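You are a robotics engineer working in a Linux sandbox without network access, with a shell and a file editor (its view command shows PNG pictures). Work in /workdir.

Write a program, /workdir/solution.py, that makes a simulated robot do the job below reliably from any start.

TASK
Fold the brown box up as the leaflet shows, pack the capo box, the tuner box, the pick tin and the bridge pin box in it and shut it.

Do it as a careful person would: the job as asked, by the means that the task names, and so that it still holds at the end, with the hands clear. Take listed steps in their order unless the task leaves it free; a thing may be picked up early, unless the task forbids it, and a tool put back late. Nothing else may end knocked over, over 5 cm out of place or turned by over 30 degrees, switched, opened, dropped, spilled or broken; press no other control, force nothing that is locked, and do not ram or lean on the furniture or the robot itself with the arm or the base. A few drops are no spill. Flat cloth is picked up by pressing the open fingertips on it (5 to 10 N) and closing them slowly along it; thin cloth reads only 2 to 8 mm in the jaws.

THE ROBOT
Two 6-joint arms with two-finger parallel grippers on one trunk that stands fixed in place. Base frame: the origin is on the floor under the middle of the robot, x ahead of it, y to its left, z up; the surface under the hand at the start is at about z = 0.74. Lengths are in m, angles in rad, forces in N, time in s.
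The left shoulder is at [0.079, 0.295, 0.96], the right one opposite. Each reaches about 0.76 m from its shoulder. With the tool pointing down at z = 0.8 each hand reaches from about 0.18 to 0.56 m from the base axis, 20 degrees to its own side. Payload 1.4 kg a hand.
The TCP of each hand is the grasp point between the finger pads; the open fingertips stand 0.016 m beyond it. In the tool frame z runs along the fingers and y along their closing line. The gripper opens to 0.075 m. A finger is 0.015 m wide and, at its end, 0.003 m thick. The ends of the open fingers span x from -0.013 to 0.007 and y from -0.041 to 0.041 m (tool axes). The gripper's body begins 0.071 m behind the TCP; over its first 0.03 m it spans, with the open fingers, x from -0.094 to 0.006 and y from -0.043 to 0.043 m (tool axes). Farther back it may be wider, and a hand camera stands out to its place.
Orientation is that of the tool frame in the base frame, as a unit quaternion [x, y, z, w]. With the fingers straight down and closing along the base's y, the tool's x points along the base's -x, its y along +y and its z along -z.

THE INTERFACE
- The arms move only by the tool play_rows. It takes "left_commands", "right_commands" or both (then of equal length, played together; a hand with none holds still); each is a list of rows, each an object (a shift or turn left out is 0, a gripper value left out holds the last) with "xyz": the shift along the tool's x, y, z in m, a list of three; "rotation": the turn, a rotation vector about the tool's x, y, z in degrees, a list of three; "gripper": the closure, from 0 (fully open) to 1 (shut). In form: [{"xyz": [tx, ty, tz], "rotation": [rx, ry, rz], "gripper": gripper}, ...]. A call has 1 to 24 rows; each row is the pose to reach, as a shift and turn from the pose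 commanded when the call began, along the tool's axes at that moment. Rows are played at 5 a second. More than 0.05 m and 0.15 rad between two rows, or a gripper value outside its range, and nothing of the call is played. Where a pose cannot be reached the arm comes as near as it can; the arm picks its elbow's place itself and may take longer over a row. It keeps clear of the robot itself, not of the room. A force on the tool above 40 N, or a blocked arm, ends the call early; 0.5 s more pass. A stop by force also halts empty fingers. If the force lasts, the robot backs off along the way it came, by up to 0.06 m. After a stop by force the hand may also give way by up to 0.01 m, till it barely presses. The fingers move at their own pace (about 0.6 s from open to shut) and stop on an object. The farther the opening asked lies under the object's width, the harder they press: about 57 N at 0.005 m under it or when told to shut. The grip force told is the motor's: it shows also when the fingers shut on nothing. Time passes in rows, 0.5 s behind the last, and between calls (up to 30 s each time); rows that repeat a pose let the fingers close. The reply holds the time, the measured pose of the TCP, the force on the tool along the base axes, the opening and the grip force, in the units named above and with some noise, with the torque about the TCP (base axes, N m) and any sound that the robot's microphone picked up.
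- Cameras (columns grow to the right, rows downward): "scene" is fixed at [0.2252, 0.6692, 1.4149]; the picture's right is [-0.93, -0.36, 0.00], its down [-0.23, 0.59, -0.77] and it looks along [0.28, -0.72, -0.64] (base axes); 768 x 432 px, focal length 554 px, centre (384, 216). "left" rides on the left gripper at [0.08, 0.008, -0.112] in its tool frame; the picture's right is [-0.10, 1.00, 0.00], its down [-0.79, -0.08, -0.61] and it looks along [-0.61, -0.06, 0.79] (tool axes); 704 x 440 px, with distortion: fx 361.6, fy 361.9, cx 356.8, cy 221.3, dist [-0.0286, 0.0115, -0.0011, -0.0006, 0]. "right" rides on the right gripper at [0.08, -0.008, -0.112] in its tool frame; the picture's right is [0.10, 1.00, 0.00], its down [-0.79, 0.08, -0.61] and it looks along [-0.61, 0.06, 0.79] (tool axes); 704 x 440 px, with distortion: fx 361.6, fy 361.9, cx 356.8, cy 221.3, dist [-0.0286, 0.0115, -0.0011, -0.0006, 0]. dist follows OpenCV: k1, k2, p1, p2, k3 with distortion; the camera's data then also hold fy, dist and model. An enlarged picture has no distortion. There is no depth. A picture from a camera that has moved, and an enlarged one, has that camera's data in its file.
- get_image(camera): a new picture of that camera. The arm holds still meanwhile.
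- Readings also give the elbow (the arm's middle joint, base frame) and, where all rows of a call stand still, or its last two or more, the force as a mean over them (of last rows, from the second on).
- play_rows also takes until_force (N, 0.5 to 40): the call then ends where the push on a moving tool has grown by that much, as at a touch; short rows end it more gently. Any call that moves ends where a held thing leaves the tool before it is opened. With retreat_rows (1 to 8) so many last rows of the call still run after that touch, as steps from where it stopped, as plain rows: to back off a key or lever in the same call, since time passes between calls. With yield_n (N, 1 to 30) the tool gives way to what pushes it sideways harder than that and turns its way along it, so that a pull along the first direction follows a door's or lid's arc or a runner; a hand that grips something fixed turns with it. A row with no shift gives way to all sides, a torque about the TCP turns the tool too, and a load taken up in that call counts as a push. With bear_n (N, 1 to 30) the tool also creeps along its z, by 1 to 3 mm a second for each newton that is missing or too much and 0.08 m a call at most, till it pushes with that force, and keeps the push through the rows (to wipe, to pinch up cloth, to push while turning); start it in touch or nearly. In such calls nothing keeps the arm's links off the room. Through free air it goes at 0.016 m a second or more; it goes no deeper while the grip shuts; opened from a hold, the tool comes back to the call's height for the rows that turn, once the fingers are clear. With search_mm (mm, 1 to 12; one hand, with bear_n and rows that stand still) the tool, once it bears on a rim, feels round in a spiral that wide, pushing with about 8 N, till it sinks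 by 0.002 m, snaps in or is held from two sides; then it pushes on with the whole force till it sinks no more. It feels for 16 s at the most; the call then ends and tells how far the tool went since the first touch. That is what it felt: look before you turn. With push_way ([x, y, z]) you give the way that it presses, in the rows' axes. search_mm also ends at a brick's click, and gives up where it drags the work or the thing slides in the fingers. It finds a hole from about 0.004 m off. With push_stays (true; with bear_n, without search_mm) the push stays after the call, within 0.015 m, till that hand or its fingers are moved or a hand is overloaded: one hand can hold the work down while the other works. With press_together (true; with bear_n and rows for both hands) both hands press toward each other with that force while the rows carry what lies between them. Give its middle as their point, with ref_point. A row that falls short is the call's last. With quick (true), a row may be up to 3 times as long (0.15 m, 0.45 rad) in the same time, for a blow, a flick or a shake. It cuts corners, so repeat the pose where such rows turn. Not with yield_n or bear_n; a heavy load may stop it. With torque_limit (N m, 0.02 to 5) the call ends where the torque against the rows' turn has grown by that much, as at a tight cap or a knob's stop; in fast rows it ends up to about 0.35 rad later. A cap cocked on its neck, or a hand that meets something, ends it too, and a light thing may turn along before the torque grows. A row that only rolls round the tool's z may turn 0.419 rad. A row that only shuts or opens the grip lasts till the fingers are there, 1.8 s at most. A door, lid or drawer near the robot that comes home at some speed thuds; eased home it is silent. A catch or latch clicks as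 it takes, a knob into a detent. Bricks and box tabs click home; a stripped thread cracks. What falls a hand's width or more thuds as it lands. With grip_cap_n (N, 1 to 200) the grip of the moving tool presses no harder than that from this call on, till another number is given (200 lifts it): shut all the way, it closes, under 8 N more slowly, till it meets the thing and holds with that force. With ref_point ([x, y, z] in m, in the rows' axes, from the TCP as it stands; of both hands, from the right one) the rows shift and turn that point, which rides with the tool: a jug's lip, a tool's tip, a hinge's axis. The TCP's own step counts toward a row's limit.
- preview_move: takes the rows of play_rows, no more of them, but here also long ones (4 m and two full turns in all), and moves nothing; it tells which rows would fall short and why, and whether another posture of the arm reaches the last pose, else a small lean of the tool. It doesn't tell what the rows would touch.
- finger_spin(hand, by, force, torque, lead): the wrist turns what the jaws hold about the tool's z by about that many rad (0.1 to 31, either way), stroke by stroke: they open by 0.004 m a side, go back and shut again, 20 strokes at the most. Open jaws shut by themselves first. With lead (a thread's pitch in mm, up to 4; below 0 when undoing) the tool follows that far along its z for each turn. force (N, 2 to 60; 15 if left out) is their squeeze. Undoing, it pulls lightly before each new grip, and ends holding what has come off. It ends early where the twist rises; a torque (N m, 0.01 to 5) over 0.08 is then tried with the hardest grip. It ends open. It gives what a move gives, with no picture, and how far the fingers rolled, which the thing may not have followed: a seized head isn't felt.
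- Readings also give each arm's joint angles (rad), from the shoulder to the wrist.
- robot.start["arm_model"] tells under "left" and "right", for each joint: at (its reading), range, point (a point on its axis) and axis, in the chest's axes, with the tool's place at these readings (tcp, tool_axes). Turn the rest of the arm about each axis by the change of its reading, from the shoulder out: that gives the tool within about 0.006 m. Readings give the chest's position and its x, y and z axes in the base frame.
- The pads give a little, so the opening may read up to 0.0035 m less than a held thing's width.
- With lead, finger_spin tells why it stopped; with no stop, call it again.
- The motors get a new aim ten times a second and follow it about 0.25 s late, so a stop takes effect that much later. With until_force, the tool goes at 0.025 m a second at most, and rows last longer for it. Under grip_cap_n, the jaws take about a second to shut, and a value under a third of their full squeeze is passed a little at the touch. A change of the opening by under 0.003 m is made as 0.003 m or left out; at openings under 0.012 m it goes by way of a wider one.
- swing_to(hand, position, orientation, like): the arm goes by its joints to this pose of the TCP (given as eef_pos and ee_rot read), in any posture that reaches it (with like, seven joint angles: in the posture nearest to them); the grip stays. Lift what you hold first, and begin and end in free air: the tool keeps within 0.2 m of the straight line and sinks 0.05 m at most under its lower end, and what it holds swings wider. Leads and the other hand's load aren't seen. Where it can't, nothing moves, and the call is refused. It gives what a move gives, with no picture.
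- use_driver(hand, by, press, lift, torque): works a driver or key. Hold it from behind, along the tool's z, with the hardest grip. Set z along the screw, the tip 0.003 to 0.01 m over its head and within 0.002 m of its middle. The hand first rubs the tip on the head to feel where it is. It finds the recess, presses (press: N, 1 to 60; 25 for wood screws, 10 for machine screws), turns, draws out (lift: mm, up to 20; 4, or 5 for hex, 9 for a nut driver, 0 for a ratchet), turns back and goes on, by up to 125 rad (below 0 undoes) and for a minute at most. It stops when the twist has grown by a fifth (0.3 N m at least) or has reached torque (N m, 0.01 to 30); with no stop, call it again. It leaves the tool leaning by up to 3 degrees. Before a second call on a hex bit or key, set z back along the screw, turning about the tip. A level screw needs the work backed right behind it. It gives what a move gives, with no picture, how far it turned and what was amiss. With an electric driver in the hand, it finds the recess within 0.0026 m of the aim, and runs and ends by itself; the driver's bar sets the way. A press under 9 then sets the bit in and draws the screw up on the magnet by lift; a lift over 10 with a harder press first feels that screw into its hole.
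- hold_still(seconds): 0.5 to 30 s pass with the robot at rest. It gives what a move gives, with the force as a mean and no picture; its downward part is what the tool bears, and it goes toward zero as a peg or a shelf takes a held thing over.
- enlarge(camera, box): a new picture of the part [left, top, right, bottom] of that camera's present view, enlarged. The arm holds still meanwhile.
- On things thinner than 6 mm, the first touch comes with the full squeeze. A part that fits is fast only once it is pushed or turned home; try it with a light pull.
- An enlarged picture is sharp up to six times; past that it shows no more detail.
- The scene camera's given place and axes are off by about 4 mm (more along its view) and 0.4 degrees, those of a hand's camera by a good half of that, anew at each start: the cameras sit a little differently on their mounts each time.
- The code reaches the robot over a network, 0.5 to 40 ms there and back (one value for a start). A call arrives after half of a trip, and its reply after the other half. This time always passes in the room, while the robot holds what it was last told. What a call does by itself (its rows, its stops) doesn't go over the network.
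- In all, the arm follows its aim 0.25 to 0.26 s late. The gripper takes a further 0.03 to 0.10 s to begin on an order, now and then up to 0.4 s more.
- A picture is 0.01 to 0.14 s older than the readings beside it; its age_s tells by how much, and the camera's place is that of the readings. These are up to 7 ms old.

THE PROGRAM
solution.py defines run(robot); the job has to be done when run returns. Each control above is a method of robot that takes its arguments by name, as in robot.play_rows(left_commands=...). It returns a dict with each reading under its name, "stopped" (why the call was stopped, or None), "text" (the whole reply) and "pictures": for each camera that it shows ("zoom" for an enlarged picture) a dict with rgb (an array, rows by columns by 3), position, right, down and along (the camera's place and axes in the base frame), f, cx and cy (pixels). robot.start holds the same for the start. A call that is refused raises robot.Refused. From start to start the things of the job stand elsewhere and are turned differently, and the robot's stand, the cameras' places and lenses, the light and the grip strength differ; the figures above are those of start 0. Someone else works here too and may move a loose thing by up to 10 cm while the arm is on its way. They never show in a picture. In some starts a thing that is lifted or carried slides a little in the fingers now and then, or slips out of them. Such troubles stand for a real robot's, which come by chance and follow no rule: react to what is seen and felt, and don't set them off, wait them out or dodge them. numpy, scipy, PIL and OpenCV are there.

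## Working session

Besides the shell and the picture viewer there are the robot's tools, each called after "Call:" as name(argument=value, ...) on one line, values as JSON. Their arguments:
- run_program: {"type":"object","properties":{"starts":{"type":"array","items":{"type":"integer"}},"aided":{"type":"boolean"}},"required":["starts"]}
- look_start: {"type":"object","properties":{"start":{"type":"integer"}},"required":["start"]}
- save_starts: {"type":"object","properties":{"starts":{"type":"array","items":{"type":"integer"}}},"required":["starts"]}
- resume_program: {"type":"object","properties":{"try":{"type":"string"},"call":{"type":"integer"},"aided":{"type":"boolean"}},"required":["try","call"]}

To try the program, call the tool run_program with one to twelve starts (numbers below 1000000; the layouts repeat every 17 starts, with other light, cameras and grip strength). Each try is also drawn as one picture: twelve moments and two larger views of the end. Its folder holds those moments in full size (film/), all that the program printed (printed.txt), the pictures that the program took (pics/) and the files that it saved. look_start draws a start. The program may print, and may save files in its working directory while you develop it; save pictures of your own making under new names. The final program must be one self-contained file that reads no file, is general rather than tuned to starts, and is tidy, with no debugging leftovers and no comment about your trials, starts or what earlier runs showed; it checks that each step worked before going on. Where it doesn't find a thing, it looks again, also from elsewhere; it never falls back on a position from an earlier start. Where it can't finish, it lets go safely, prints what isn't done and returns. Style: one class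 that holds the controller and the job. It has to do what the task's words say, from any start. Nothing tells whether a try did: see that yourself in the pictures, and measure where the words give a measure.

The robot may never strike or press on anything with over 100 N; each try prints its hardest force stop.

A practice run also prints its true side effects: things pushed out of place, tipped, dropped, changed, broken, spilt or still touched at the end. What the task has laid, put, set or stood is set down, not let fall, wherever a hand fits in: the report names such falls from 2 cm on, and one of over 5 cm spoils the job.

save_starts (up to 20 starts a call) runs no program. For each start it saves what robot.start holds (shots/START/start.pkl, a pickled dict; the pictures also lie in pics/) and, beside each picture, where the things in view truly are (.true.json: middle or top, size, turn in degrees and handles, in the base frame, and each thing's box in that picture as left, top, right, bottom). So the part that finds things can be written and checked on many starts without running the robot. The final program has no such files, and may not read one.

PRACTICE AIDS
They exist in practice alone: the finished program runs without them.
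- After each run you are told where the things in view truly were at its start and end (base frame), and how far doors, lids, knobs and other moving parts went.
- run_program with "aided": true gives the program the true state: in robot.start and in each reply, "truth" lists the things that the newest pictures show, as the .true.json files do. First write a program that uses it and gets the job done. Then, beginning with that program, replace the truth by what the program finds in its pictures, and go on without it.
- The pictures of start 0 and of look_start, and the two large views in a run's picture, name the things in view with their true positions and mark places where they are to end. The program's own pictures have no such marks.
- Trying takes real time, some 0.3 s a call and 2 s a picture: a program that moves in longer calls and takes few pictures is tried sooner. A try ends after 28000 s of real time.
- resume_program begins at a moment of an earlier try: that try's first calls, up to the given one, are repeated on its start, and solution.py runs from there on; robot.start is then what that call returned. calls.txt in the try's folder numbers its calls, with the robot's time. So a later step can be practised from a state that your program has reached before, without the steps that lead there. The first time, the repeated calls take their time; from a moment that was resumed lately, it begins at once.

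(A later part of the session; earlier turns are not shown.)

```bash
cd /workdir && sed -n 1,450p fin/3class.py
```

```text
class BoxPacker:
    def __init__(self, robot):
        self.robot, self.last = robot, robot.start
        self.command = {s: links(s, self.joints(s))[-1] for s in HAND}
        self.mount = {s: inv(self.command[s]) @ camera_pose(self.last["pictures"][HAND[s]]) for s in HAND}
        self.errors = {s: np.zeros(15) for s in HAND}  # of the joints (6), the camera's mount (6) and the shoulder's place (3)
        self.goal, self.push = dict(self.command), {s: np.zeros(6) for s in HAND}
        self.gap = {s: self.opening(s) for s in HAND}
        self.box, self.folds, self.seen, self.worked = lying(0.4, 0, 0), dict.fromkeys(CREASES, 0.0), np.zeros(len(CREASES)), ()
        self.clicks, self.lifted = 0, {}  # lifted: where a hand can set down what it carries
        self.stages = ["tray_steps", "lid_steps", "packing_steps", "shutting_steps"]
        self.views, self.things, self.tries, self.table_edge = [], {}, [], 0

    # ------------------------------------------------------------------------------------- the arms
    def joints(self, s):
        return np.delete(np.array(self.last[HAND[s] + "_joint angles"]), 2)

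    def opening(self, s):
        return 1000 * self.last[HAND[s] + "_finger_gap"]

    def lag(self, s):
        return joints_for(s, self.command[s])[0] - self.joints(s)

    def posture(self, s):
        """The joint angles with their flex and play."""
        return self.joints(s) + FLEX * torques(s, self.joints(s))[0] - PLAY * np.tanh(self.lag(s) / 0.003)

    def tool(self, s):
        """Where the tool truly is."""
        return corrected(s, self.posture(s), self.errors[s])

    def motors(self, s, t):
        """The joint readings at which the tool truly has this pose, and their margin."""
        q, margin = joints_for(s, pose(-self.errors[s][12:]) @ t)
        return q - self.errors[s][:6] - FLEX * torques(s, q)[0], margin

    def placed(self, s, t):
        return self.box @ mirrored(s, t)

    def local(self, s, t):
        return mirrored(s, inv(self.box) @ t)

    def here(self, s):
        return self.local(s, self.goal[s])

    def miss(self, s):
        """How far (mm, box frame) the fingertips lie off their goal."""
        return 1000 * (carry(self.local(s, self.tool(s)), TIP) - carry(self.here(s), TIP))

    def call(self, control, **arguments):
        try:
            reply = getattr(self.robot, control)(**arguments)
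        except self.robot.Refused as refusal:
            raise RuntimeError(refusal)
        self.last = {**self.last, **reply}
        self.clicks += reply["text"].partition("heard")[2].count("click")
        return reply

    def rows(self, s, commands):
        steps = [between(self.command[s], t) for t in commands]
        return [{"xyz": step[:3].tolist(), "rotation": np.degrees(step[3:]).tolist()} for step in steps]

    def play(self, rows, gaps):
        """Plays poses and openings. Card may slide out of the jaws; any other stop is trouble."""
        while any(rows.values()):
            rows, gaps = self.in_short_rows(rows, gaps)
            commands = {s: self.rows(s, rows[s][:24]) for s in rows}
            for s in gaps:
                for row, gap in zip(commands[s], gaps[s]):
                    row["gripper"] = float(np.clip(1 - gap / OPEN, 0, 1))
            reply, played = self.call("play_rows", **{HAND[s] + "_commands": commands[s] for s in rows}), 24
            self.command.update({s: rows[s][:24][-1] for s in rows})
            if reply["stopped"] or "short by" in reply["text"]:
                self.command = {s: links(s, self.joints(s))[-1] for s in HAND}
                if self.lifted or "left the tool" not in (reply["stopped"] or ""):
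                    raise RuntimeError(reply["stopped"] or "a pose was out of reach")
                played, count = int(reply["stopped"].split()[3]) - 1, len(next(iter(rows.values())))
                rows = {s: rows.get(s) or [self.aim(s, self.goal[s], self.push[s])] * count for s in HAND}
                gaps = {s: gaps.get(s) or [self.gap[s]] * count for s in HAND}
            rows, gaps = ({s: values[played:] for s, values in table.items()} for table in (rows, gaps))

    def in_short_rows(self, rows, gaps):
        """Halves the steps that are too long for one row."""
        k = 0
        while k < len(next(iter(rows.values()))):
            before = {s: rows[s][k - 1] if k else self.command[s] for s in rows}
            if max(max(np.linalg.norm(between(before[s], rows[s][k]).reshape(2, 3), axis=1) / (0.048, 0.147)) for s in rows) < 1:
                k += 1
                continue
            for s in rows:
                rows[s].insert(k, blend(before[s], rows[s][k], 0.5))
            for values in gaps.values():
                values.insert(k, values[max(k - 1, 0)])
        return rows, gaps

    def aim(self, s, t, push, lead=0):
        """The command that brings the soft arm to a pose and makes it push there; lead gets moving joints over their friction."""
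        q = self.motors(s, t)[0]
        weight, load = torques(s, q, push)
        if push.any():
            load *= STRAIN / max(STRAIN, np.linalg.norm(between(links(s, q)[-1], links(s, q + load / GAIN)[-1])[:3]))
        return within(s, q + load / GAIN + SAG[0] + SAG[1] * weight + lead * (0.9 * (STICK[0] + STICK[1] * abs(weight)) + PLAY))

    def move(self, s, mine, others=(), step=15, swing=0.09, rest=0):
        """Leads this hand and the other through way points (box frame), by at most step (mm) and swing (rad) a row."""
        paths = {hand: list(path) for hand, path in ((s, mine), (-s, others)) if len(path)}
        legs, states = max(map(len, paths.values())), {}
        for hand, path in paths.items():
            states[hand] = [(self.goal[hand], self.push[hand], self.gap[hand])]
            for point in path + [to()] * (legs - len(path)):
                goal, push, gap = point if isinstance(point, tuple) else to(point)
                if push is not None:
                    push = (np.r_[push, 0, 0, 0][:6] * (1, hand, 1, hand, 1, hand)).reshape(2, 3) @ self.box[:3, :3].T
                new = (None if goal is None else self.placed(hand, goal), None if push is None else push.ravel(), gap)
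                states[hand].append(tuple(old if value is None else value for old, value in zip(states[hand][-1], new)))
        counts = np.ones(legs)
        for hand, path in states.items():
            for k, (a, b) in enumerate(zip(path, path[1:])):
                shift, angle = np.linalg.norm(between(a[0], b[0]).reshape(2, 3), axis=1)
                elbows = [max(0.55, self.motors(hand, state[0])[0][2]) for state in (a, b)]  # a stretched arm must go slowly
                counts[k] = max(counts[k], 1000 * shift / step, angle / swing, np.linalg.norm(a[1] - b[1]) / 2, abs(a[2] - b[2]) / 25,
                                np.ptp(elbows) / np.interp(min(elbows), (0.6, 1.2), (0.05, 0.25)))
        rows, gaps = {}, {}
        for hand, path in states.items():
            rows[hand], openings, before, lead = [], [], self.joints(hand), np.zeros(6)
            for a, b, count in zip(path, path[1:], np.ceil(counts - 1e-6)):
                for share in np.arange(1, count + 1) / count:
                    goal, push = blend(a[0], b[0], share), a[1] + share * (b[1] - a[1])
                    q = self.motors(hand, goal)[0]
                    moving = abs(q - before) > 0.0015
                    lead, before = np.where(moving, np.sign(q - before), lead / 2), np.where(moving, q, before)
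                    rows[hand].append(self.aim(hand, goal, push, lead))
                    openings.append(a[2] + share * (b[2] - a[2]))
            rows[hand] += [self.aim(hand, goal, push, 0.6 * lead)] * rest
            if any(state[2] != self.gap[hand] for state in path):
                gaps[hand] = openings + openings[-1:] * rest
            self.goal[hand], self.push[hand], self.gap[hand] = path[-1]
        self.play(rows, gaps)

    def way(self, s, t, count=0):
        """Poses (box frame) by which a hand gets to another one, turning all its joints evenly."""
        start, end = (joints_for(s, goal)[0] for goal in (self.goal[s], self.placed(s, t)))
        return [self.local(s, links(s, q)[-1]) for q in np.linspace(start, end, 1 + (count or 1 + int(max(abs(end - start)) / 0.4)))[1:]]

    def travel(self, s, mine, others=None):
        """Goes through free air to a way point for this hand and one for the other."""
        points = {hand: point if isinstance(point, tuple) else to(point) for hand, point in ((s, mine), (-s, others)) if point is not None}
        self.move(s, *([to(t, SLACK, gap) for t in self.way(hand, goal, 4 * (len(points) - 1))] for hand, (goal, _, gap) in points.items()),
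                  step=35, swing=0.14, rest=1)

    def reaches(self, s, path):
        """Whether the robot would lead a hand through these poses, with a little room to spare toward its body."""
        commands = [self.aim(s, moved(self.placed(s, t), u=-10, z=-10), np.zeros(6)) for t in self.way(s, path[0]) + path[1:]]
        return "short by" not in self.call("preview_move", **{HAND[s] + "_commands": self.rows(s, commands)})["text"]

    def swing(self, s, t):
        """Sends an arm by its joints to a pose (box frame), whatever it was told before."""
        command = self.aim(s, self.placed(s, t), np.zeros(6))
        self.call("swing_to", hand=HAND[s], position=command[:3, 3].tolist(), orientation=Rotation.from_matrix(command[:3, :3]).as_quat().tolist(),
                  like=np.insert(joints_for(s, command)[0], 2, 0).tolist())
        self.command[s], self.goal[s], self.push[s] = command, self.placed(s, t), np.zeros(6)

    def settle(self, *hands):
        """Coaxes free hands to within a millimetre of their goals."""
        for _ in range(5):
            rows = {}
            for s in hands:
                if np.linalg.norm(carry(self.tool(s), TIP) - carry(self.goal[s], TIP)) > 0.001:
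                    off, weight = self.motors(s, self.goal[s])[0] - self.motors(s, self.tool(s))[0], torques(s, self.joints(s))[0]
                    edge = np.sign(off) * (SAG[0] + SAG[1] * weight) + 0.85 * (STICK[0] + STICK[1] * abs(weight))
                    lead = np.sign(off) * np.maximum(edge, np.sign(off) * self.lag(s))
                    rows[s] = [within(s, self.joints(s) + np.where(abs(off) > 0.001, off + lead, self.lag(s)))]
            self.play(rows, {})

    def grip(self, s, what=None, thickness=0, force=200):
        """Shuts the jaws with at most that force, and makes sure that they hold something that thick (mm)."""
        self.call("play_rows", grip_cap_n=force, **{HAND[s] + "_commands": [{"gripper": 1.0}] * 2})
        self.gap[s] = 0
        if what:
            self.holds(s, what, thickness)

    def holds(self, s, what, thickness):
        if not max(1, thickness - 4.5) < self.opening(s) < thickness + 4:
            raise RuntimeError(f"the {what} is not in the {HAND[s]} hand")

    def let_go(self):
        """Slackens both hands; each then sets down what it carries, opens, and draws back, or else sideways, out of the work."""
        lifted, self.lifted = self.lifted, {}
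        for s in HAND:
            self.goal[s], self.push[s], self.gap[s] = self.tool(s), np.zeros(6), self.opening(s)
        with suppress(RuntimeError):
            self.move(1, [to(), to()], [to(), to()])
        stuck = sorted(HAND, key=lambda hand: (hand in lifted, -self.goal[hand][2, 3]))
        for s in stuck * 2:
            if s not in stuck:
                continue
            with suppress(RuntimeError):
                if s in lifted and self.opening(s) > 1:
                    place = lifted.pop(s)
                    self.move(s, [moved(place, z=1000 * max(0, (self.here(s) - place)[2, 3])), place], rest=1)
            self.goal[s] = self.tool(s)
            back = drawn_back(self.here(s), 55)
            if carry(self.placed(s, back), hand_points(self.gap[s] + 24))[:, 0].min() < BODY:
                back = moved(self.here(s), v=90, z=5) if self.here(s)[1, 3] < 0.09 else moved(self.here(s), z=55)
            with suppress(RuntimeError):
                self.move(s, [to(gap=min(OPEN, self.gap[s] + 24)), to(), to(), back, moved(back, v=20, z=40)])
                self.travel(s, self.lookout(s))
                stuck.remove(s)
        for s in HAND:
            with suppress(RuntimeError):
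                self.swing(s, self.lookout(s))

    # ---------------------------------------------------------------------------------- the cameras
    def view(self, s):
        """A new picture of a hand's camera (0: the scene's), with the arms blanked out."""
        name = HAND.get(s, "scene")
        picture = self.call("get_image", camera=name)["pictures"][name]
        view = view_of(picture, self.tool(s) @ nudged(self.mount[s], self.errors[s][6:12]) if s else camera_pose(picture))
        for hand in HAND:
            tool = self.tool(hand)
            for (a, b), radius in zip(*shell(hand, joints_for(hand, tool)[0], self.opening(hand))):
                for point in np.linspace(a, b, 12):
                    depth = carry(inv(view["pose"]), point)[2]
                    if depth > 1.5 * radius + 0.01:
                        spot = np.clip(pixels(view, point), -4000, 4000).astype(int).tolist()
                        cv2.circle(view["free"], spot, int(view["focal"][0] * radius / depth) + 3, 0, -1)
            for finger in (1, -1):
                points = carry(tool, finger_points(self.opening(hand), (finger,)))
                if carry(inv(view["pose"]), points)[:, 2].min() > 0.02:
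                    fill(view["free"], hull(pixels(view, points)), 0)
        for kind in ("card", "bare", "other"):
            view[kind] *= view["free"]
        return view

    def calibrate(self):
        """Learns each arm's joint errors and camera mount from views of the flat blank and from touches on it."""
        self.box = lying(0, 0, 0)
        for s in HAND:
            self.swing(s, at((220, 430, 220), lean(10, 10, 20)))
        x, y, yaw, _ = find_blank(self.view(0))
        flat, spread = panel_frames(np.eye(4), {}), np.repeat([0.05, 0.002, 0.005, 0.006], [6, 3, 3, 3])
        blank, sights, touches, numbers = np.array([x, y, yaw]), [], [], np.zeros(33)

        def meaning(numbers):
            return lying(*blank + numbers[:3] * (0.05, 0.05, 5)), dict(zip(HAND, numbers[3:].reshape(2, -1) * spread))

        def errors(numbers):
            box, arms = meaning(numbers)
            return np.concatenate([weight @ between(box @ seen, corrected(s, q, arms[s]) @ nudged(self.mount[s], arms[s][6:12]))
                                   for s, q, seen, weight in sights]
                                  + [[(carry(corrected(s, q, arms[s]), finger_points(0))[:, 2].min() - TOUCH) / 0.0006 for s, q in touches], numbers])
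        for s in HAND:
            for u, v, *leaning in CALIBRATION:
                self.travel(s, to(viewing((420 + u, 500 * s * y + v, 0), lean(*leaning), 300), gap=0))
                view = self.view(s)
                guess = inv(lying(*find_blank(view)[:3])) @ view["pose"]
                scale = np.repeat([0.03, 0.08], 3)
                step, sureness, (found, sought) = fitted(lambda n: ([{**view, "pose": nudged(guess, n)}], flat), np.zeros(6), scale, (24, 16, 8, 4, 2))
                if found.sum() > max(60, 0.7 * sought.sum()):
                    doubt = np.linalg.inv(sureness) * np.outer(scale, scale) + np.diag(np.repeat([0.0006, 0.002], 3) ** 2)
                    sights.append((s, self.posture(s), nudged(guess, step), np.linalg.inv(np.linalg.cholesky(doubt))))
                    numbers = least_squares(errors, numbers, loss="soft_l1", f_scale=2).x
                    self.errors = meaning(numbers)[1]
            self.travel(s, at((220, 430, 220), lean(10, 10, 20)))
        good = np.linalg.norm(errors(numbers)[:-33].reshape(-1, 6), axis=1) < 7
        if any(sum(ok for ok, sight in zip(good, sights) if sight[0] == s) < 6 for s in HAND):
            raise RuntimeError("the views of the blank do not agree")
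        self.box = meaning(numbers)[0]
        for axes in (lean(45, 12), lean(20, 5, 90)):
            spot = at((400 - 1000 * self.box[0, 3], 60, 0), axes)
            self.travel(1, *[to(moved(spot, z=50), gap=0)] * 2)
            self.move(1, *[[moved(spot, z=15), to(spot, (0, 0, -3))]] * 2, step=10, rest=2)
            touches += [(s, self.posture(s)) for s in HAND]
            self.move(1, *[[to(moved(spot, z=15), SLACK), moved(spot, z=50)]] * 2, step=20)
        self.box, self.errors = meaning(least_squares(errors, numbers, loss="soft_l1", f_scale=2).x)
        # The views hardly tell how far ahead it all lies; on that the motors' readings are taken at their word.
        ahead = np.mean([links(s, self.joints(s))[-1][0, 3] - self.tool(s)[0, 3] for s in HAND]) - 0.002
        for s in HAND:
            self.errors[s][12] += ahead
            self.goal[s] = self.tool(s)
        self.box[0, 3] += ahead
        self.table_edge = self.box[0, 3] - 0.165

    def lookout(self, s, side=22, far=380):
        """A pose from which a hand sees the whole box."""
        middle = 1000 * carry(self.box, (0.03, 0, 0)) * (1, s, 0)
        return self.local(s, lying(0, 0, 0) @ mirrored(s, viewing((np.clip(middle[0], 370, 480), middle[1] + 20, 15), lean(side, 10, 60), far)))

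    def look(self):
        """Finds the box and the angles of its creases anew, starting from what they should be and from what they were."""
        for side, far in ((22, 380), (10, 420), (32, 420)):
            self.travel(1, *(to(self.lookout(s, side, far), gap=0) for s in HAND))
            views = [self.view(s) for s in HAND]
            belief = np.r_[place_of(self.box), [self.folds[crease] for crease in CREASES]]
            lost = far > 380
            loose = np.array([int(name in self.worked or lost and (not self.clicks or name in "back lid wing tuck")) for name, _ in CREASES])

            def frames(numbers):
                return panel_frames(lying(*numbers[:3]), dict(zip(CREASES, numbers[3:])))

            def score(numbers):
                return covered(views, frames(numbers)) - 0.5 * abs(numbers - belief)[3:].sum()
            places = belief[:3] + np.mgrid[-3:4, -3:4, -3:4].reshape(3, -1).T * (0.04, 0.04, 20) if lost else [belief[:3]]
            rough = max(places, key=lambda place: score(np.r_[place, belief[3:]]))
            rough = searched(lambda place: score(np.r_[place, belief[3:]]), rough, (0.015, 0.015, 5), [[]] * 3)
            rough = max((searched(score, np.r_[rough, folds], np.r_[0.005, 0.005, 2, 6 * loose], [[]] * 3 + [[0, 20, 45, 70, 90] * k for k in loose])
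                         for folds in (belief[3:], np.where(loose, self.seen, belief[3:]))), key=score)
            numbers, _, (found, sought) = fitted(
                lambda n: ([{**view, "pose": nudged(view["pose"], step)} for view, step in zip(views, n[-12:].reshape(2, 6))], frames(n)),
                np.r_[rough, np.zeros(12)], np.r_[0.005, 0.005, 2, 2 + 3 * loose, np.tile(np.repeat([0.001, 0.003], 3), 2)], (6, 4, 3, 2))
            if found.sum() > max(80, 0.7 * sought.sum()):
                self.box, self.seen, self.views = lying(*numbers[:3]), numbers[3:-12], views
                self.folds = dict(zip(CREASES, self.seen))
                return
        raise RuntimeError("the box is not to be seen")

    def expect(self, s=0, **folds):
        """Notes the angles at which creases should now stand."""
        self.folds.update({(name, s if (name, s) in CREASES else 0): angle for name, angle in folds.items()})

    def fold(self, name, s=0):
        return self.folds[name, s]

    def lid_folds(self, **others):
        return {"back": self.fold("back"), "lid": self.fold("lid"), **others}

    # -------------------------------------------------------------------------------------- folding
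    def under_body(self):
        """How far (mm) the flat blank's front end reaches in under the robot's body."""
        return 1000 * (BODY - carry(self.box, [(-0.165, v, 0) for v in (-0.08, 0.08)])[:, 0].min())

    def slide_blank(self, mm):
        """Drags the flat blank away from the robot, under a fingertip of each hand; it follows them about half the way."""
        spot = moved(on_floor(4, 60), u=350 - 1000 * self.box[0, 3])
        self.travel(1, *[to(moved(spot, z=60), gap=0)] * 2)
        self.move(1, *[[moved(spot, z=10), to(spot, (0, 0, -4))]] * 2, rest=1)
        self.box = moved(self.box, u=2 * mm)
        self.move(1, *[[to(spot, (3, 0, -4))]] * 2, step=10, rest=2)
        self.move(1, *[[to(moved(spot, z=6), SLACK), moved(spot, z=50)]] * 2)
        self.box = moved(self.box, u=-mm)

    def tip_blank(self, s):
        """Pins the far side wall down and tips the blank up by its near edge: that creases the far side and lifts the near one."""
        def pin(z):
            return at((-20, 102, z), lean(33, 0, 90), CORNER)

        def tipping(tilt):
            squeeze, lift = np.interp(tilt, (0, 15), (4.5, 9)), np.interp(tilt, (0, 20), (0, 1.8))
            return to(on_blank_edge(tilt), rot("x", tilt) @ (0, -squeeze, lift))
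        if self.fold("side", -s) > 55:
            self.take_side(-s, to(on_blank_edge(0, 8, 70), gap=OPEN), 0)
            self.move(-s, [side_grip(0, 9)], swing=0.04)
            return
        self.travel(s, to(on_blank_edge(0, 8, 70), gap=OPEN), to(pin(70), gap=OPEN))
        if self.fold("side", -s) > 10:
            self.move(-s, [pin(15), pin(3), to(push=(0, 0, -22))], step=10)
            return
        self.move(s, [on_blank_edge(0, 7, 15)], [pin(15)], rest=1)
        self.settle(1, -1)
        self.move(s, [on_blank_edge(0, 4), to(push=(0, 0, -4))], [pin(3), to(push=(0, 0, -22))], step=6)
        self.move(s, [to(on_blank_edge(0), (0, -4.5, -4))], step=2, rest=1)
        self.move(s, [tipping(tilt) for tilt in (0.5, 2, 5, *range(9, 46, 4), 39, 33, 27, 21)])
        self.move(s, [to(on_blank_edge(19), SLACK), on_blank_edge(19, 25)])
        self.expect(-s, side=18)

    def fold_side(self, s):
        """Folds a side wall well past upright, so that it springs back to upright; works where along it the arms reach best."""
        middle = self.box
        self.box = middle @ pose((np.clip(0.39 - middle[0, 3], -0.04, 0.045), 0, 0))
        try:
            self.turn_side(s)
        finally:
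            self.box = middle

    def turn_side(self, s):
        def under(v, z):
            return at((0, v, z), lean(52, 12), TIP + (0, 0.013, 0))
        hold, start = [on_floor(4), to(push=(0, 0, -20))], max(34, self.fold("side", s))
        if self.fold("side", s) < (20 if self.again() else 9):
            self.tip_blank(s)
            self.move(s, [to(under(150, 50), gap=24), under(140, 12), under(116, 10)], swing=0.14)
            self.move(-s, [to(None, SLACK, max(40, self.gap[-s])), to(), moved(self.here(-s), z=50), to(on_floor(56), gap=0), *hold])
        else:
            self.travel(s, to(under(150, 80), gap=24), to(on_floor(80), gap=0))
            low = 4.5 + min(15, max(0, self.fold("side", s) - 15) / 4)
            self.move(s, [under(137, 16), under(137, low + 2)], [on_floor(13), *hold], step=20)
            self.move(s, [under(137, low)])
            self.settle(s)
            self.move(s, [under(128, low + 0.5), under(120, low + 3)], step=5)
        angles = (*np.arange(start, 95, 8), 98, 109, 120, 131, 142, 150, 157)
        self.move(s, [on_side(angle, np.interp(angle, (90, 130, 142, 157), (5, 7, 11, 23))) for angle in angles], rest=2)
        for force in (27, 30):
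            if carry(self.tool(s), TIP)[2] > TABLE + 0.0145:
                self.move(s, [on_side(157, force)], rest=2)
        self.move(s, [on_side(angle, max(0, angle - 90) / 10) for angle in (130, 115, 100, 88)] + [moved(on_side(85, 0)[0], v=15, z=30)])
        self.move(s, [moved(self.here(s), z=30)], [to(push=SLACK), on_floor(75, 40)], step=25)
        self.expect(s, side=88, **{ear: -30 for ear in ("fear", "bear") if self.fold(ear, s) < 30})

    def fold_ears(self, s):
        """Turns both ears of a side wall in, well past square, and stands the wall up again."""
        ears = [name for name in ("fear", "bear") if self.fold(name, s) < 68]
        starts = {name: min(self.fold(name, s), 40) - 18 for name in ears}
        self.travel(s, on_ear(ears[0], starts[ears[0]], 0, 10, 55) if ears else beside_wall(70, 0, 10, 55), to(on_floor(80), gap=0))
        self.move(-s, [on_floor(13), on_floor(4), to(push=(0, 0, -12))], step=25)
        for name, start in starts.items():
            self.move(s, [on_ear(name, start, 0, 10, 45), on_ear(name, start, 0, 8)], step=30, swing=0.14)
            self.move(s, [on_ear(name, angle, np.interp(angle, (-30, 20, 60, 160), (0.5, 1.5, 1.2, 1.3)))
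                          for angle in np.linspace(start + 20, 160, 10)], swing=0.14, rest=1)
            self.move(s, [on_ear(name, angle) for angle in (120, 95, 70)] + [on_ear(name, 65, up=45)], step=30, swing=0.14)
            self.expect(s, **{name: 85})
        self.move(s, [beside_wall(70, 0, 10, 40), beside_wall(70, 0, 8), beside_wall(92, 3)], step=25, swing=0.14, rest=1)
        self.move(s, [beside_wall(80, 0, 5), beside_wall(80, 0, 5, 55)], [to(), to(push=SLACK), on_floor(75, 40)], step=25)
        self.expect(s, side=87)

    def take_side(self, s, other=None, u=40):
        """Takes the box by a side wall, while the other hand goes to a way point."""
        self.travel(s, to(drawn_back(side_grip(u), 65), gap=40), other)
        self.move(s, [side_grip(u)], step=25)
        self.grip(s, "side wall", 2.8)

    def arch(self, s):
        """Lifts the box by a side wall, so that the other hand gets at the flat front end; creases the back wall against the table."""
        def arched(pitch, back=0):
            """The floor with its front raised and the back wall folded, drawn nearer, while the tuck's end rests on the table."""
            hinge, nearer = np.array([69, 0, HALF]) / 1000, 2 * pitch + (1000 * self.box[0, 3] - 382) * min(1, pitch / 32)
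            return moved(pose(hinge, rot("y", pitch)) @ pose(-hinge), u=-nearer, z=207 * np.sin(np.radians(pitch - back)))
        self.take_side(s, to(moved(drawn_back(arched(32) @ inner_grip(), 10), v=75), gap=68))
        self.box[0, 3], self.lifted = max(self.box[0, 3], ROLLING), {s: side_grip()}
        self.move(s, [arched(pitch) @ side_grip(tilt=sag) for pitch, sag in ((10, 7), (20, 10), (32, 11))], step=20, rest=1)
        self.holds(s, "side wall", 2.8)
        self.move(-s, [drawn_back(arched(32) @ inner_grip(), mm) for mm in (10, 0)], step=30, swing=0.14)
        self.grip(-s, "inner wall", 2.8)
        arch = [arched(34, 14), arched(41, 32), arched(48, 48)]
        self.move(-s, [to(t @ inner_grip(), (1, 0, 1.5)) for t in arch], [to(t @ side_grip(), (-1, 0, -4)) for t in arch], step=12, rest=1)
        lower = [(arched(pitch, pitch), top, inner) for pitch, top, inner in ((38, 11, 13), (25, 12, 35), (12, 13, 57), (0, 13, 72))]
        self.move(-s, [to(t @ inner_grip(0, top, inner), (0, 0, -2, 0, 0.3)) for t, top, inner in lower],
                  [to(t @ side_grip(), SLACK) for t, _, _ in lower], step=12)
        self.lifted = {}

    def crease_ends(self, s):
        """This hand holds a side wall; the other takes the inner wall by its faces, and creases it and the front wall."""
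        front, top, inner = (self.fold(name) for name in ("front", "top", "inner"))
        if front + top + inner < 35:
            self.arch(s)
            self.expect(back=13)
        else:
            standing = inner_grip(front, top, max(inner, 65 - front - top))
            self.take_side(s, to(drawn_back(standing, 50), gap=44))
```

```bash
cd /workdir && sed -n 450,883p fin/3class.py
```

```text
            self.take_side(s, to(drawn_back(standing, 50), gap=44))
            self.move(-s, [standing], step=20)
            self.grip(-s, "inner wall", 2.8)
        self.move(-s, [to(inner_grip(0, 12, inner), (0, 0, -8, 0, 0.2)) for inner in (80, 92, 108)], [to(push=(0, 0, -12))], rest=1)
        self.move(-s, [to(inner_grip(0, 6, 72), (0, 0, -2, 0, 0.05))]
                  + [to(inner_grip(front, 3, 61 - front / 7), 4.5 * inward("front", {"front": front})) for front in (5, 15, 30, 45, 58, 70)], rest=1)
        end = inner_grip(33, 2, 58)
        self.move(-s, [to(end, SLACK), to(gap=40), to(), drawn_back(end, 50)])
        self.move(s, [to(push=SLACK), to(gap=40), to(), drawn_back(side_grip(), 65)], [moved(self.here(-s), v=30, z=30)], step=20)
        self.expect(front=25, inner=59)

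    def roll_front(self, s):
        """Raises the front wall and rolls the inner wall down over the ears; a wall that is curled already is taken from above."""
        start, curled = max(27, self.fold("front") + 5), self.fold("top") + self.fold("inner") > 88
        below = (jaws((-50, 60), 27, 70) if curled else raising(start, 0, 8))[0]
        self.take_side(-s, to(moved(below, u=max(0, 1000 * (ROLLING - self.box[0, 3])) - 10, z=80), gap=0))
        self.box[0, 3] = max(self.box[0, 3], ROLLING)
        self.move(-s, [side_grip()])
        self.grip(s)
        if curled:
            self.move(s, [to(gap=70), moved(below, u=-5, z=25), below], [to(push=(0, -1, -12))], step=20)
            self.move(s, [jaws((-10, 65), 27, 70, (2, 0, 0))], step=10, rest=1)
            self.move(s, [jaws((-37, 57), 27, 38, (2, 0, 0))], step=10, rest=3)
        else:
            self.move(s, [moved(below, u=-10, z=12), below], step=20)
            steps = [(front, 1 + front / 17) for front in np.linspace(start + 2, 88, 5)]
            self.move(s, [raising(front, force) for front, force in steps], [to(push=(-force / 2, -1, -12)) for _, force in steps], rest=1)
            self.move(s, [raising(75, 1), raising(50), raising(40), rolling(45, 1, 57, 25, 12, clear=12)], [to(push=(0, -1, -12))], step=20)
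        for step in ((52, 1, 60, 25, 12, (1, 0, 0)), (70, 2, 72, 25, 12, (2, 0, -1)), (86, 4, 88, 22, 6, (1.5, 0, -3)),
                     (89, 8, 108, 20, 1, (1, 0, -4)), (90, 12, 125, 18, 0, (2, 0, -4)), (90, 25, 135, 12, -1, (3, 0, -4, 0, 0.05)),
                     (90, 60, 118, 4, -2, (3, 0, -3, 0, 0.08))):
            if step[0] > 88 or not curled:
                self.move(s, [rolling(*step)], rest=1)
        self.grip(s, "front wall", 10)
        self.move(-s, [to(push=SLACK), to(gap=40), to(), drawn_back(side_grip(), 65)], [to(push=(0, 0, -5))], step=20)
        self.press_tabs(s)

    def latch(self, s):
        """Takes the rolled front wall between the jaws again, to press its tabs home."""
        self.travel(s, jaws((-25, 80), 0, 65), on_top(90, v=90))
        self.move(s, [jaws((-25, 18), 0, 65), jaws((-52, 16), -3, 24)], rest=1)
        self.press_tabs(s)

    def press_tabs(self, s):
        """The other hand presses on the wall's top, while this one squeezes the inner wall's foot over the slots."""
        self.box = self.box @ pose((np.clip(carry(self.local(s, self.tool(s)), TIP)[0] + 0.0657, -0.006, 0.006), 0, 0))
        self.move(-s, [on_top(80), on_top(60)], [jaws((-59.5, 15), -3, 12.5)], step=25, swing=0.14)
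        self.settle(-s)
        self.move(-s, [on_top(52, 4), on_top(49, 26)], rest=1)
        for force in (10, 20, 35, 60):
            self.grip(s, force=force)
            self.move(-s, [to()], rest=2)
            if not self.clicks:
                self.move(s, [to(gap=15.5)], rest=3)
            if self.clicks:
                break
        self.move(s, [jaws((-45, 18), 0, 30), jaws((-25, 22), 0, 60)], [on_top(49, 8)], rest=1)
        self.move(s, [moved(jaws((-25, 80), 0, 60)[0], v=30)], [on_top(50), on_top(90, v=80)], step=20)
        self.expect(**dict(front=89, top=82, inner=97) if self.clicks else dict(front=54, top=40, inner=75))

    def take_front(self, s, other=None):
        """Holds the box down by its front wall, while the other hand goes to a way point."""
        self.travel(s, to(moved(front_grip(), z=60), gap=40), other)
        self.move(s, [front_grip()], step=20)
        self.grip(s, "front wall", 9.6, force=12)
        self.move(s, [to(push=(0, 0, -8))])

    def leave_front(self, s, others=()):
        self.move(s, [to(push=SLACK), to(gap=40), to(), to(), moved(front_grip(), z=60)], others, step=20)

    def station(self):
        """A free place nearby that suits the steps to come, with the front crease still on the table; and how much better it is."""
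        now, (low, high) = place_of(self.box), np.array(STATIONS[self.clicks > 0])
        points = np.vstack([carry(frame, points + 0.008 * ways)[::3] for frame, (points, ways) in zip(panel_frames(np.eye(4), self.folds), RIMS)])
        points = points[(points[:, 2] < 0.022) & (points[:, 0] > -0.075)]

        def merit(place):
            overhang = self.table_edge + (0.08 if self.clicks else 0.13) - place[0]
            return -((np.maximum(low - place, 0) * (2000, 300, 3) + np.maximum(place - high, 0) * (700, 300, 3)).sum()
                     + abs(place - now) @ (30, 30, 0.2) + 5000 * max(0, overhang)
                     + 3 * cluttered(self.views, carry(lying(*place), points)).sum())
        best = searched(merit, now, (0.015, 0.015, 4), [[]] * 3)
        return lying(*best), merit(best) - merit(now)

    def shift(self, s):
        """Carries the box by a side wall, just off the table, to its station."""
        goal = self.station()[0]
        self.take_side(s, u=0)
        self.move(s, [moved(side_grip(0), z=8)])
        self.box = goal
        self.move(s, [moved(side_grip(0), z=8), side_grip(0)], step=12, swing=0.06, rest=1)
        self.move(s, [to(gap=40), to(), drawn_back(side_grip(0), 65)], step=20)

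    def raise_lid(self, s):
        """Raises the back wall by the lid's wing, then creases the lid."""
        def clamp(back, lid, push, off=0):
            return to(lid_grip("lid", {"back": back, "lid": lid}, (188, 66), off=off), push)
        back, lid = self.fold("back"), max(0, self.fold("lid"))
        outside = moved(under_lid(back, lid)[0], v=40)
        self.take_front(-s, to(moved(outside, z=60), gap=32))
        self.move(s, [outside], step=25)
        self.move(s, [under_lid(back, lid)], step=12, rest=1)
        self.move(s, [under_lid(angle, lid, 1.5) for angle in np.linspace(back + 7, 88 - lid, 6)], swing=0.14, rest=1)
        self.move(s, [clamp(86 - lid, lid, None, 13), clamp(88 - lid, lid, (-1.5, 0, 0))])
        self.grip(s, "lid", 2.8)
        self.move(s, [clamp(89, 6, (-2.5, 0, 0))], rest=1)
        self.move(s, [clamp(*folds, (-1, 0, -1, 0, -0.1)) for folds in ((80, 25), (65, 50), (52, 72), (45, 94))], rest=1)
        self.move(s, [clamp(44, 48, SLACK), to(gap=40), to(), moved(clamp(44, 48, SLACK)[0], v=80)])
        self.leave_front(-s)
        self.expect(back=43, lid=47)

    def fold_wing(self, s):
        """The other hand clamps the lid; this one turns the wing in by its faces, then sweeps and pinches it flat."""
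        def wing(angle, v=104, off=0):
            return lid_grip("wing", {**upright, "wing": angle}, (188, v), 42 if off else 60, off)

        def fork(v, depth, gap, force=0):
            return to(wing(0, v, depth - gap / 2), (0, -force, 0), gap)
        spots, side, most = (((188, 140), (188, 66)), 42, 118) if self.fold("wing", -s) < 30 else (((252, 88), (221, 57)), 38, 113)
        start, upright = self.fold("wing", s), self.lid_folds(lid=max(self.fold("lid"), 90 - self.fold("back")))
        clamp = lid_grip("lid", upright, spots[1], side)
        ready, near = (pose(lid_grip("lid", self.lid_folds(), spot, side)[:3, 3], clamp[:3, :3]) for spot in spots)
        self.travel(s, to(wing(min(start, 50), 145), gap=40), to(ready, gap=30))
        self.move(-s, [near], step=20)
        self.settle(-s)
        self.grip(-s, "lid", 2.8)
        self.move(-s, [clamp])
        if start < 45:
            self.move(s, [wing(start)], step=25)
            self.grip(s, "wing", 2.8)
            self.move(s, [wing(angle) for angle in np.linspace(start, most, 6)[1:]], swing=0.14, rest=1)
            self.move(s, [wing(95), wing(68), to(gap=24), wing(68, 138)], step=20, swing=0.14)
        self.move(s, [wing(35, 145), fork(128, 20, 32), to(), fork(108, 20, 32)], step=20, swing=0.14)
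        self.settle(s)
        for *where, force in ((87, 20, 32, 4), (74, 20, 29, 8), (60, 20, 23, 9), (52, 18, 20, 6), (52, 13.1, 14.5, 1)):
            self.move(s, [fork(*where, force)], [to(push=(0, -force, 0))], step=12, rest=1)
        self.move(s, [to(wing(0, 56, 21), SLACK, 60), to(), wing(0, 125, 21)], [to(push=SLACK)], rest=1)
        self.move(-s, [near, to(gap=30), to(), ready])
        self.expect(s, wing=92)

    def fold_tuck(self, s):
        """Turns the tuck in by its faces, with the lid leaned back and under a light pull."""
        def tuck(back, lid, angle):
            return lid_grip("tuck", {"back": back, "lid": lid, "tuck": angle}, (256, 48), 62)
        back, lid, start = self.fold("back"), self.fold("lid"), self.fold("tuck")
        self.take_front(-s, to(drawn_back(tuck(back, lid, start), 45), gap=40))
        self.move(s, [tuck(back, lid, start)], step=25)
        self.grip(s, "tuck", 2.8)
        steps = ((0, 0, 20, 0), (1, 10, 50, 1.5), (2, 18, 80, 2.5), (2, 24, 112, 3))
        steps = [(tuck(back - b, lid - l, angle), pull) for b, l, angle, pull in steps if angle > start]
        self.move(s, [to(t, (0.3 * pull, 0, pull, 0, -0.2)) for t, pull in steps], [to(push=(-pull, 0, -8)) for _, pull in steps], swing=0.14, rest=1)
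        end = tuck(back, lid - 2, 60)
        self.move(s, [to(tuck(back - 1, lid - 12, 85), (0, 0, 1.5)), to(end, SLACK), to(gap=24), drawn_back(end, 45)],
                  [to(push=(-1, 0, -8)), to(push=(0, 0, -8))], step=20, swing=0.14)
        self.leave_front(-s, [moved(self.here(s), v=30)])
        self.expect(tuck=50)

    def square_front(self, s):
        """Presses the rolled front wall's top down square, now that no hand needs to hold it any more."""
        self.travel(s, on_top(90, v=8))
        self.move(s, [on_top(60, v=8)], step=25)
        self.settle(s)
        self.move(s, [on_top(52, 4, 8), on_top(49, 26, 8), to(push=(9, -4, -30))], rest=2)
        self.move(s, [on_top(50, v=8), on_top(90, v=8)])

    def shut(self, s):
        """This hand brings back wall and lid over; the other stops the box, guides the tuck in and presses the lid down."""
        stop, (first, _, gap) = against("front", {"front": 90}, (-104, -28), lean(22, 35, 90)), behind_lid(self.fold("back"), self.fold("lid"), 8)
        self.travel(s, to(moved(first, u=-5, v=100, z=10), gap=gap), to(moved(stop, u=-20, z=60), gap=0))
        self.move(s, [first], [moved(stop, u=-8), stop], step=20)
        self.settle(-s)
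        self.move(s, [behind_lid(48, 45), behind_lid(55, 50), behind_lid(63, 55)], rest=1)
        for back, lid, force, down in ((75, 48, 2, 1), (90, 44, 5, 1), (90, 66, 5, 2.5)):
            self.move(s, [to(straddling(back, lid), (-force, 0, -down))], [to(push=(force, 0, 0))], rest=1)
        self.move(s, [to(push=(-1.5, 0, -2.5))], [to(push=SLACK), moved(stop, u=-27, z=15), shoehorn(-104, 66)], swing=0.14)
        self.settle(-s)
        self.guide_tuck(s)
        self.move(-s, [on_lid(74, 8), on_lid(82), to(on_lid(89), (0, 0, -1))], [to(), to(push=SLACK), moved(self.here(s), z=20)], rest=2)
        if self.miss(-s)[2] > 1:
            self.move(-s, [to(push=(0, 0, -4))], rest=2)
        self.move(-s, [to(push=SLACK), on_lid(90, 50)], [moved(self.here(s), v=30, z=50)])
        self.expect(back=89, lid=91)

    def guide_tuck(self, s):
        """This hand lowers the lid while the other keeps the tuck turned in; each pushes harder by what it falls short."""
        steps = [(-86, 67, 1.5, 66, 3), (-72, 66, 3, 66, 4), (-62, 64, 4, 66, 5), (-55, 62, 4, 69, 6), (-55, 57, 4, 75, 7)] + [(-56, 53, 4, 81, 7)] * 5
        extra = np.zeros((2, 3))
        for u, z, force, lid, down in steps:
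            guiding, lowering = extra + ((force, 0, 0), (-force, 0, -down))
            self.move(-s, [to(shoehorn(u, z), guiding)], [to(straddling(90, lid), lowering)], swing=0.14, rest=1)
            extra = np.clip(extra - np.array([self.miss(-s), self.miss(s)]) * (0.2, 0, 0.2), -8, 8)
            if lid - self.miss(s)[2] > 79:
                break
        self.move(-s, [to(moved(self.here(-s), u=-12, z=5), SLACK), moved(self.here(-s), u=-35, z=15), moved(self.here(-s), u=-35, z=50)],
                  [to(push=(-1.5, 0, -4.5))], step=20)

    # -------------------------------------------------------------------------------------- packing
    def survey(self, s, x, y, side):
        """A picture of the table round a spot, from the hand's own side."""
        bearing, reach = np.degrees(np.arctan2(s * y - 0.3, x - 0.06)), np.hypot(x - 0.06, s * y - 0.3)
        axes = rot("z", bearing) @ lean(side, np.interp(reach, (0.25, 0.4, 0.65), (-10, 8, 35)), 90)
        self.travel(s, to(self.local(s, lying(0, 0, 0) @ mirrored(s, viewing((1000 * x, 1000 * s * y, 0), axes, 380))), gap=OPEN), self.lookout(-s, 36))
        return self.view(s)

    def find(self, name):
        """Searches for a thing, first where it was last seen; gives the hand that is over it, and its picture."""
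        def hints():
            if name in self.things:
                yield self.things[name][0][:2, 3]
            for view in (*self.views, None):
                misfit, place, _ = find_thing(view or self.view(0), name)
                if misfit < 6:
                    yield place[:2, 3]
            yield from ((x, s * y) for x, y in ((0.4, 0.2), (0.4, 0.33), (0.58, 0.22), (0.25, 0.08)) for s in HAND)
        for spot in hints():
            for side in (-12, 6):
                s = 1 if carry(inv(self.box), (*spot, TABLE))[1] > 0 else -1
                view = self.survey(s, *spot, side)
                misfit, place, size = find_thing(view, name)
                if misfit < 1.8 and np.linalg.norm(place[:2, 3] - spot) < 0.06:
                    self.things[name] = place, size
                    return s, view
                if misfit > 12:
                    break
                spot = place[:2, 3]
        raise RuntimeError(f"the {name} is not to be found")

    def slots(self, s, name):
        """The freest places in the box for a thing, and what speaks against each."""
        size, own, slots = self.things[name][1], THINGS[name][3], []
        for row, side, flip in [(row, side, flip) for row in ROWS for side in (s, -s) for flip in (90, -90)]:
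            slot = self.box @ pose(np.array([row, side * (68 - size[0] / 2), 2 * HALF]) / 1000, rot("z", flip))
            shared = self.shared_ground(name, slot, size)
            slots.append((shared, moved(slot, z=18 * (shared > 300)), 0.05 * (row != own) + 0.1 * (side != s)))
        return [(slot, cost) for shared, slot, cost in slots if shared < 150 + min(slot[0] for slot in slots)]

    def shared_ground(self, name, place, size):
        """How much (mm2) of a thing's ground at this place other things cover too."""
        return sum(cv2.intersectConvexConvex(*(hull(block(*thing)[:, :2] * 1000) for thing in ((place, size), other)))[0]
                   for key, other in self.things.items() if key != name)

    def in_the_way(self, t, gap):
        """How many points of a hand would be in the box's walls or lid."""
        points, count = carry(t, hand_points(gap)), 0
        for frame, corners in zip(panel_frames(self.box, self.folds)[1:], OUTLINES[1:]):
            local = carry(inv(frame), points) * 1000
            count += (inside(corners, local) & (abs(local[:, 2] - HALF) < 4)).sum()
        return count

    def plan(self, s, name, views):
        """The best way to take a thing and set it in, if there is one: the tool's pose on the thing, the width held, the thing's place to be."""
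        (place, size), plans, slots = self.things[name], [], self.slots(s, name)

        def ease(t, heights):
            angles, margins = zip(*(joints_for(s, moved(t, z=z)) for z in heights))
            return min(*margins, *(1.9 - abs(q[5]) for q in angles), 0.3)
        for quarter, tilt in [(quarter, tilt) for quarter in range(4) for tilt in range(0, 21, 5) if size[1 - quarter % 2] < 64]:
            width = size[1 - quarter % 2]
            hold = at((0, 0, size[2] / 2 + tilt / 18), rot("z", 90 * quarter) @ lean(0, tilt), (0.0005, 0, 0.009))
            reach = min(ease(place @ hold, (0, 40)), ease(drawn_back(place @ hold, 70), (0,)))
            if reach > 0:
                points = carry(place @ hold, hand_points(width + 14))
                points = points[(points[:, 2] < TABLE + 0.075) & (abs(carry(inv(place), points)[:, :2]) > np.add(size[:2], 8) / 2000).any(1)]
                cost = 0.003 * cluttered(views, points).sum() + 0.03 * self.in_the_way(place @ hold, OPEN) + 0.08 * (quarter % 2) + tilt / 1000
                plans += [(min(reach, ease(slot @ hold, (0, 60))) - cost - against_it - 0.03 * self.in_the_way(slot @ hold, width + 5), hold, width, slot)
                          for slot, against_it in slots if ease(slot @ hold, (0, 60)) > 0]
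        for merit, hold, width, slot in sorted(plans, key=lambda plan: -plan[0]):
            take, put = self.local(s, place @ hold), self.local(s, slot @ hold)
            if merit > -0.12 * self.tries.count(self.tries[-1]) and self.reaches(s, [drawn_back(take, 70), take, *self.route(s, take, put), put]):
                return hold, width, slot

    def route(self, s, take, put):
        """Poses that lift a thing, carry it low round the box's corner, turn it beside the box and bring it over its place."""
        spin = (joints_for(s, self.placed(s, put))[0] - joints_for(s, self.placed(s, take))[0]) @ (-1, 0, 0, 0, 0, 1)
        angle = rotvec(put[:3, :3] @ take[:3, :3].T)[2]
        angle += 2 * np.pi * np.round((spin - angle) / (2 * np.pi))
        corner, beside = moved(take, v=max(0, 165 - 1000 * take[1, 3]), z=30)[:3, 3], np.array([-0.015, 0.175, put[2, 3] + 0.03])
        low = [pose(corner + min(1, share) * (beside - corner), turn((0, 0, max(0, share - 0.5) * angle)) @ take[:3, :3]) for share in np.linspace(0, 1.5, 7)]
        return [moved(take, z=30), *low, moved(low[-1], z=28), moved(put, z=58)]

    def draw_near(self, s, name):
        """Slides a thing under a fingertip toward the room beside the box."""
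        place, size = self.things[name]
        middle = 1000 * self.local(s, place)[:3, 3] + (0, 0, size[2])
        way = (np.array([0, 185, size[2]]) - middle) * (middle[1] > 130, 1, 0)
        shoulder = 1000 * self.local(s, pose((0.06, 0.3 * s, 0)))[:2, 3] - middle[:2]
        u, v = shoulder / np.linalg.norm(shoulder) * np.interp(np.linalg.norm(shoulder), (400, 680), (5, 48))
        axes = lean(v, -u - np.interp(place[0, 3], (BODY, BODY + 0.09), (28, 0)), 90)
        self.travel(s, to(at(middle + (0, 0, 60), axes), gap=0))
        self.move(s, [at(middle + (0, 0, 10), axes), to(at(middle, axes), (0, 0, -5))], rest=1)
        end = middle + way * min(1, 90 / np.linalg.norm(way))
        self.move(s, [at(end, axes), to(), to(push=SLACK), at(end + (0, 0, 70), axes)], step=10)
        self.things[name] = pose(self.placed(s, pose(end / 1000))[:3, 3] * (1, 1, 0) + (0, 0, TABLE), place[:3, :3]), size

    def pack(self, name):
        """Takes a thing, carries it low to the box, sets it down on the floor and looks that it lies there."""
        s, view = self.find(name)
        plan = self.plan(s, name, [view, *self.views])
        if not plan:
            return self.draw_near(s, name)
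        (hold, width, slot), before = plan, self.things[name][0]
        self.travel(s, drawn_back(self.local(s, before @ hold), 70))
        misfit, place, size = find_thing(self.view(s), name)
        if misfit < 2.5:
            self.things[name] = place @ pose(r=rot("z", 180 * (place[:3, 0] @ before[:3, 0] < 0))), size
        place, size = self.things[name]
        if misfit >= 2.5 and self.tries.count(self.tries[-1]) % 2 or max(abs(place_of(inv(before) @ place)) / (0.018, 0.018, 15)) > 1:
            raise RuntimeError(f"the {name} is not where it was")
        take, put = self.local(s, place @ hold), self.local(s, slot @ hold)
        self.move(s, [to(drawn_back(take, 28), gap=width + 14)], step=20)
        self.settle(s)
        self.move(s, [take], step=10, rest=1)
        self.grip(s, name, width, force=25)
        self.lifted = {s: take}
        lift, *route = self.route(s, take, put)
        self.move(s, [lift])
        self.holds(s, name, width)
        self.move(s, route, step=22, swing=0.12)
        self.settle(s)
        self.lifted = {s: put}
        self.holds(s, name, width)
        self.move(s, [moved(put, z=10), to(put, (0, 0, -1.5))], step=10, rest=1)
        self.lifted = {}
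        self.move(s, [to(push=SLACK), to(gap=width + 6), to(), to(), drawn_back(put, 25), moved(drawn_back(put, 25), z=70)], step=12)
        self.things[name] = slot, size
        self.inspect(s)

    def inspect(self, s):
        """Looks into the box; what is neither seen there nor covered is not packed."""
        self.travel(s, to(at((0, 30, 135), lean(0, 8, 90)), gap=OPEN))
        view = self.view(s)
        for name in [name for name in self.things if self.packed(name)]:
            misfit, place, size = find_thing(view, name)
            if misfit < 8:
                self.things[name] = place, size
            elif self.shared_ground(name, *self.things[name]) < 300:
                del self.things[name]

    def packed(self, name):
        if name not in self.things:
            return False
        corners = 1000 * carry(inv(self.box), block(*self.things[name]))
        return bool(np.all((corners[:, :2] > (-55, -80)) & (corners[:, :2] < (64, 80))))

    # -------------------------------------------------------------------------------------- the job
    def tray_steps(self):
        """Steps in their order: name, whether it is seen to be done, the creases that it works, and the way to do it."""
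        fold, s = self.fold, self.nearer_hand()
        flat = max(fold("side", 1), fold("side", -1)) < 9
        first = s if flat else max(HAND, key=lambda hand: fold("side", hand))
        rolled, ears = self.clicks > 0 or fold("front") > 75 and fold("top") + fold("inner") > 115, "side fear bear"
        yield "drawing the blank out", not flat or self.under_body() < 0, "", self.slide_blank, self.under_body() + 10
        for hand in (first, -first):
            name = f"the {HAND[hand]} side"  # a wall that went far enough has bent its ears back
            firm = abs(fold("fear", hand)) + abs(fold("bear", hand)) > 36 or self.tries.count(name) > 1
            yield name, rolled or firm and fold("side", hand) > 68, ears, self.fold_side, hand
        yield "placing the box", rolled or self.placed_well("placing the box"), "side", self.shift, s
        for hand in (-first, first):
            yield f"the {HAND[hand]} ears", rolled or min(fold("fear", hand), fold("bear", hand), fold("side", hand) - 12) > 68, ears, self.fold_ears, hand
        yield "creasing the ends", rolled or (fold("top") + fold("inner") > 45 and fold("front") > 13), "side back front top inner", self.crease_ends, s
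        yield "the front wall", rolled, "front top inner", self.roll_front, -s
        yield "the tabs", self.clicks > 0, "front top inner", self.latch, -s

    def lid_steps(self):
        fold, s = self.fold, self.nearer_hand()
        yield "placing the tray", self.placed_well("placing the tray"), "", self.shift, s
        yield "the lid", fold("back") > 30 and fold("lid") > 28, "back lid", self.raise_lid, -s
        for hand in HAND:
            yield f"the {HAND[hand]} wing", fold("wing", hand) > 84, "back lid wing", self.fold_wing, hand
        yield "the tuck", fold("tuck") > 32, "back lid tuck", self.fold_tuck, -s
        yield "squaring the front wall", "squaring the front wall" in self.tries[-1:], "", self.square_front, s

    def packing_steps(self):
        yield "placing the open box", self.things or self.placed_well("placing the open box"), "", self.shift, self.nearer_hand()
        for name in THINGS:
            yield f"packing the {name}", self.packed(name), "", self.pack, name

    def shutting_steps(self):
        back, lid, s = self.fold("back"), self.fold("lid"), self.nearer_hand()
        shut, failures, anew = back > 80 and back + lid > 172, self.tries.count("shutting the lid"), self.tries.count("the tuck anew")
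        yield "placing the full box", shut or self.placed_well("placing the full box", 30), "", self.shift, s
        yield "the tuck anew", shut or anew >= (failures if self.fold("tuck") < 30 else failures // 3), "back lid", self.fold_tuck, -s
        yield "the front wall anew", shut or self.tries.count("the front wall anew") >= anew, "", self.square_front, s
        yield "shutting the lid", shut, "back lid wing tuck", self.shut, -s

    def nearer_hand(self):
        return 1 if self.box[1, 3] > 0 else -1

    def placed_well(self, name, gain=12):
        """Whether another place would be little better; the more so if the box has just been placed."""
        return self.station()[1] < (120 if name in self.tries[-1:] else 40 if name in self.tries else gain)

    def again(self):
        """Whether the present step has been tried before."""
        return self.tries[-1] in self.tries[:-1]

    def attempt(self, name, step, *arguments):
        """Runs a step; on trouble both hands let go."""
        try:
            step(*arguments)
            return True
        except RuntimeError as trouble:
            print(f"Trouble with {name}: {trouble}")
            self.let_go()
            return False

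    def work(self):
        """Goes through the stages; within each it always does the first step that is not seen to be done."""
        self.look()
        while self.stages:
            todo = [step for step in getattr(self, self.stages[0])() if not step[1]]
            if not todo:
                self.stages.pop(0)
                continue
            name, _, creases, step, argument = todo[0]
            if self.tries.count(name) > 7:
                raise RuntimeError(f"{name} failed again and again")
            self.tries.append(name)
            self.worked = creases.split()
            self.attempt(name, step, argument)
            self.look()

    def run(self):
        try:
            if not any(self.attempt("the calibration", self.calibrate) for _ in range(3)):
                raise RuntimeError("the arms could not be calibrated")
            self.work()
            print("The box is folded, packed and shut.")
        except RuntimeError as trouble:
            print(f"Gave up: {trouble}. Not done:", ", ".join(step[0] for stage in self.stages for step in getattr(self, stage)() if not step[1]))


def run(robot):
    BoxPacker(robot).run()
```

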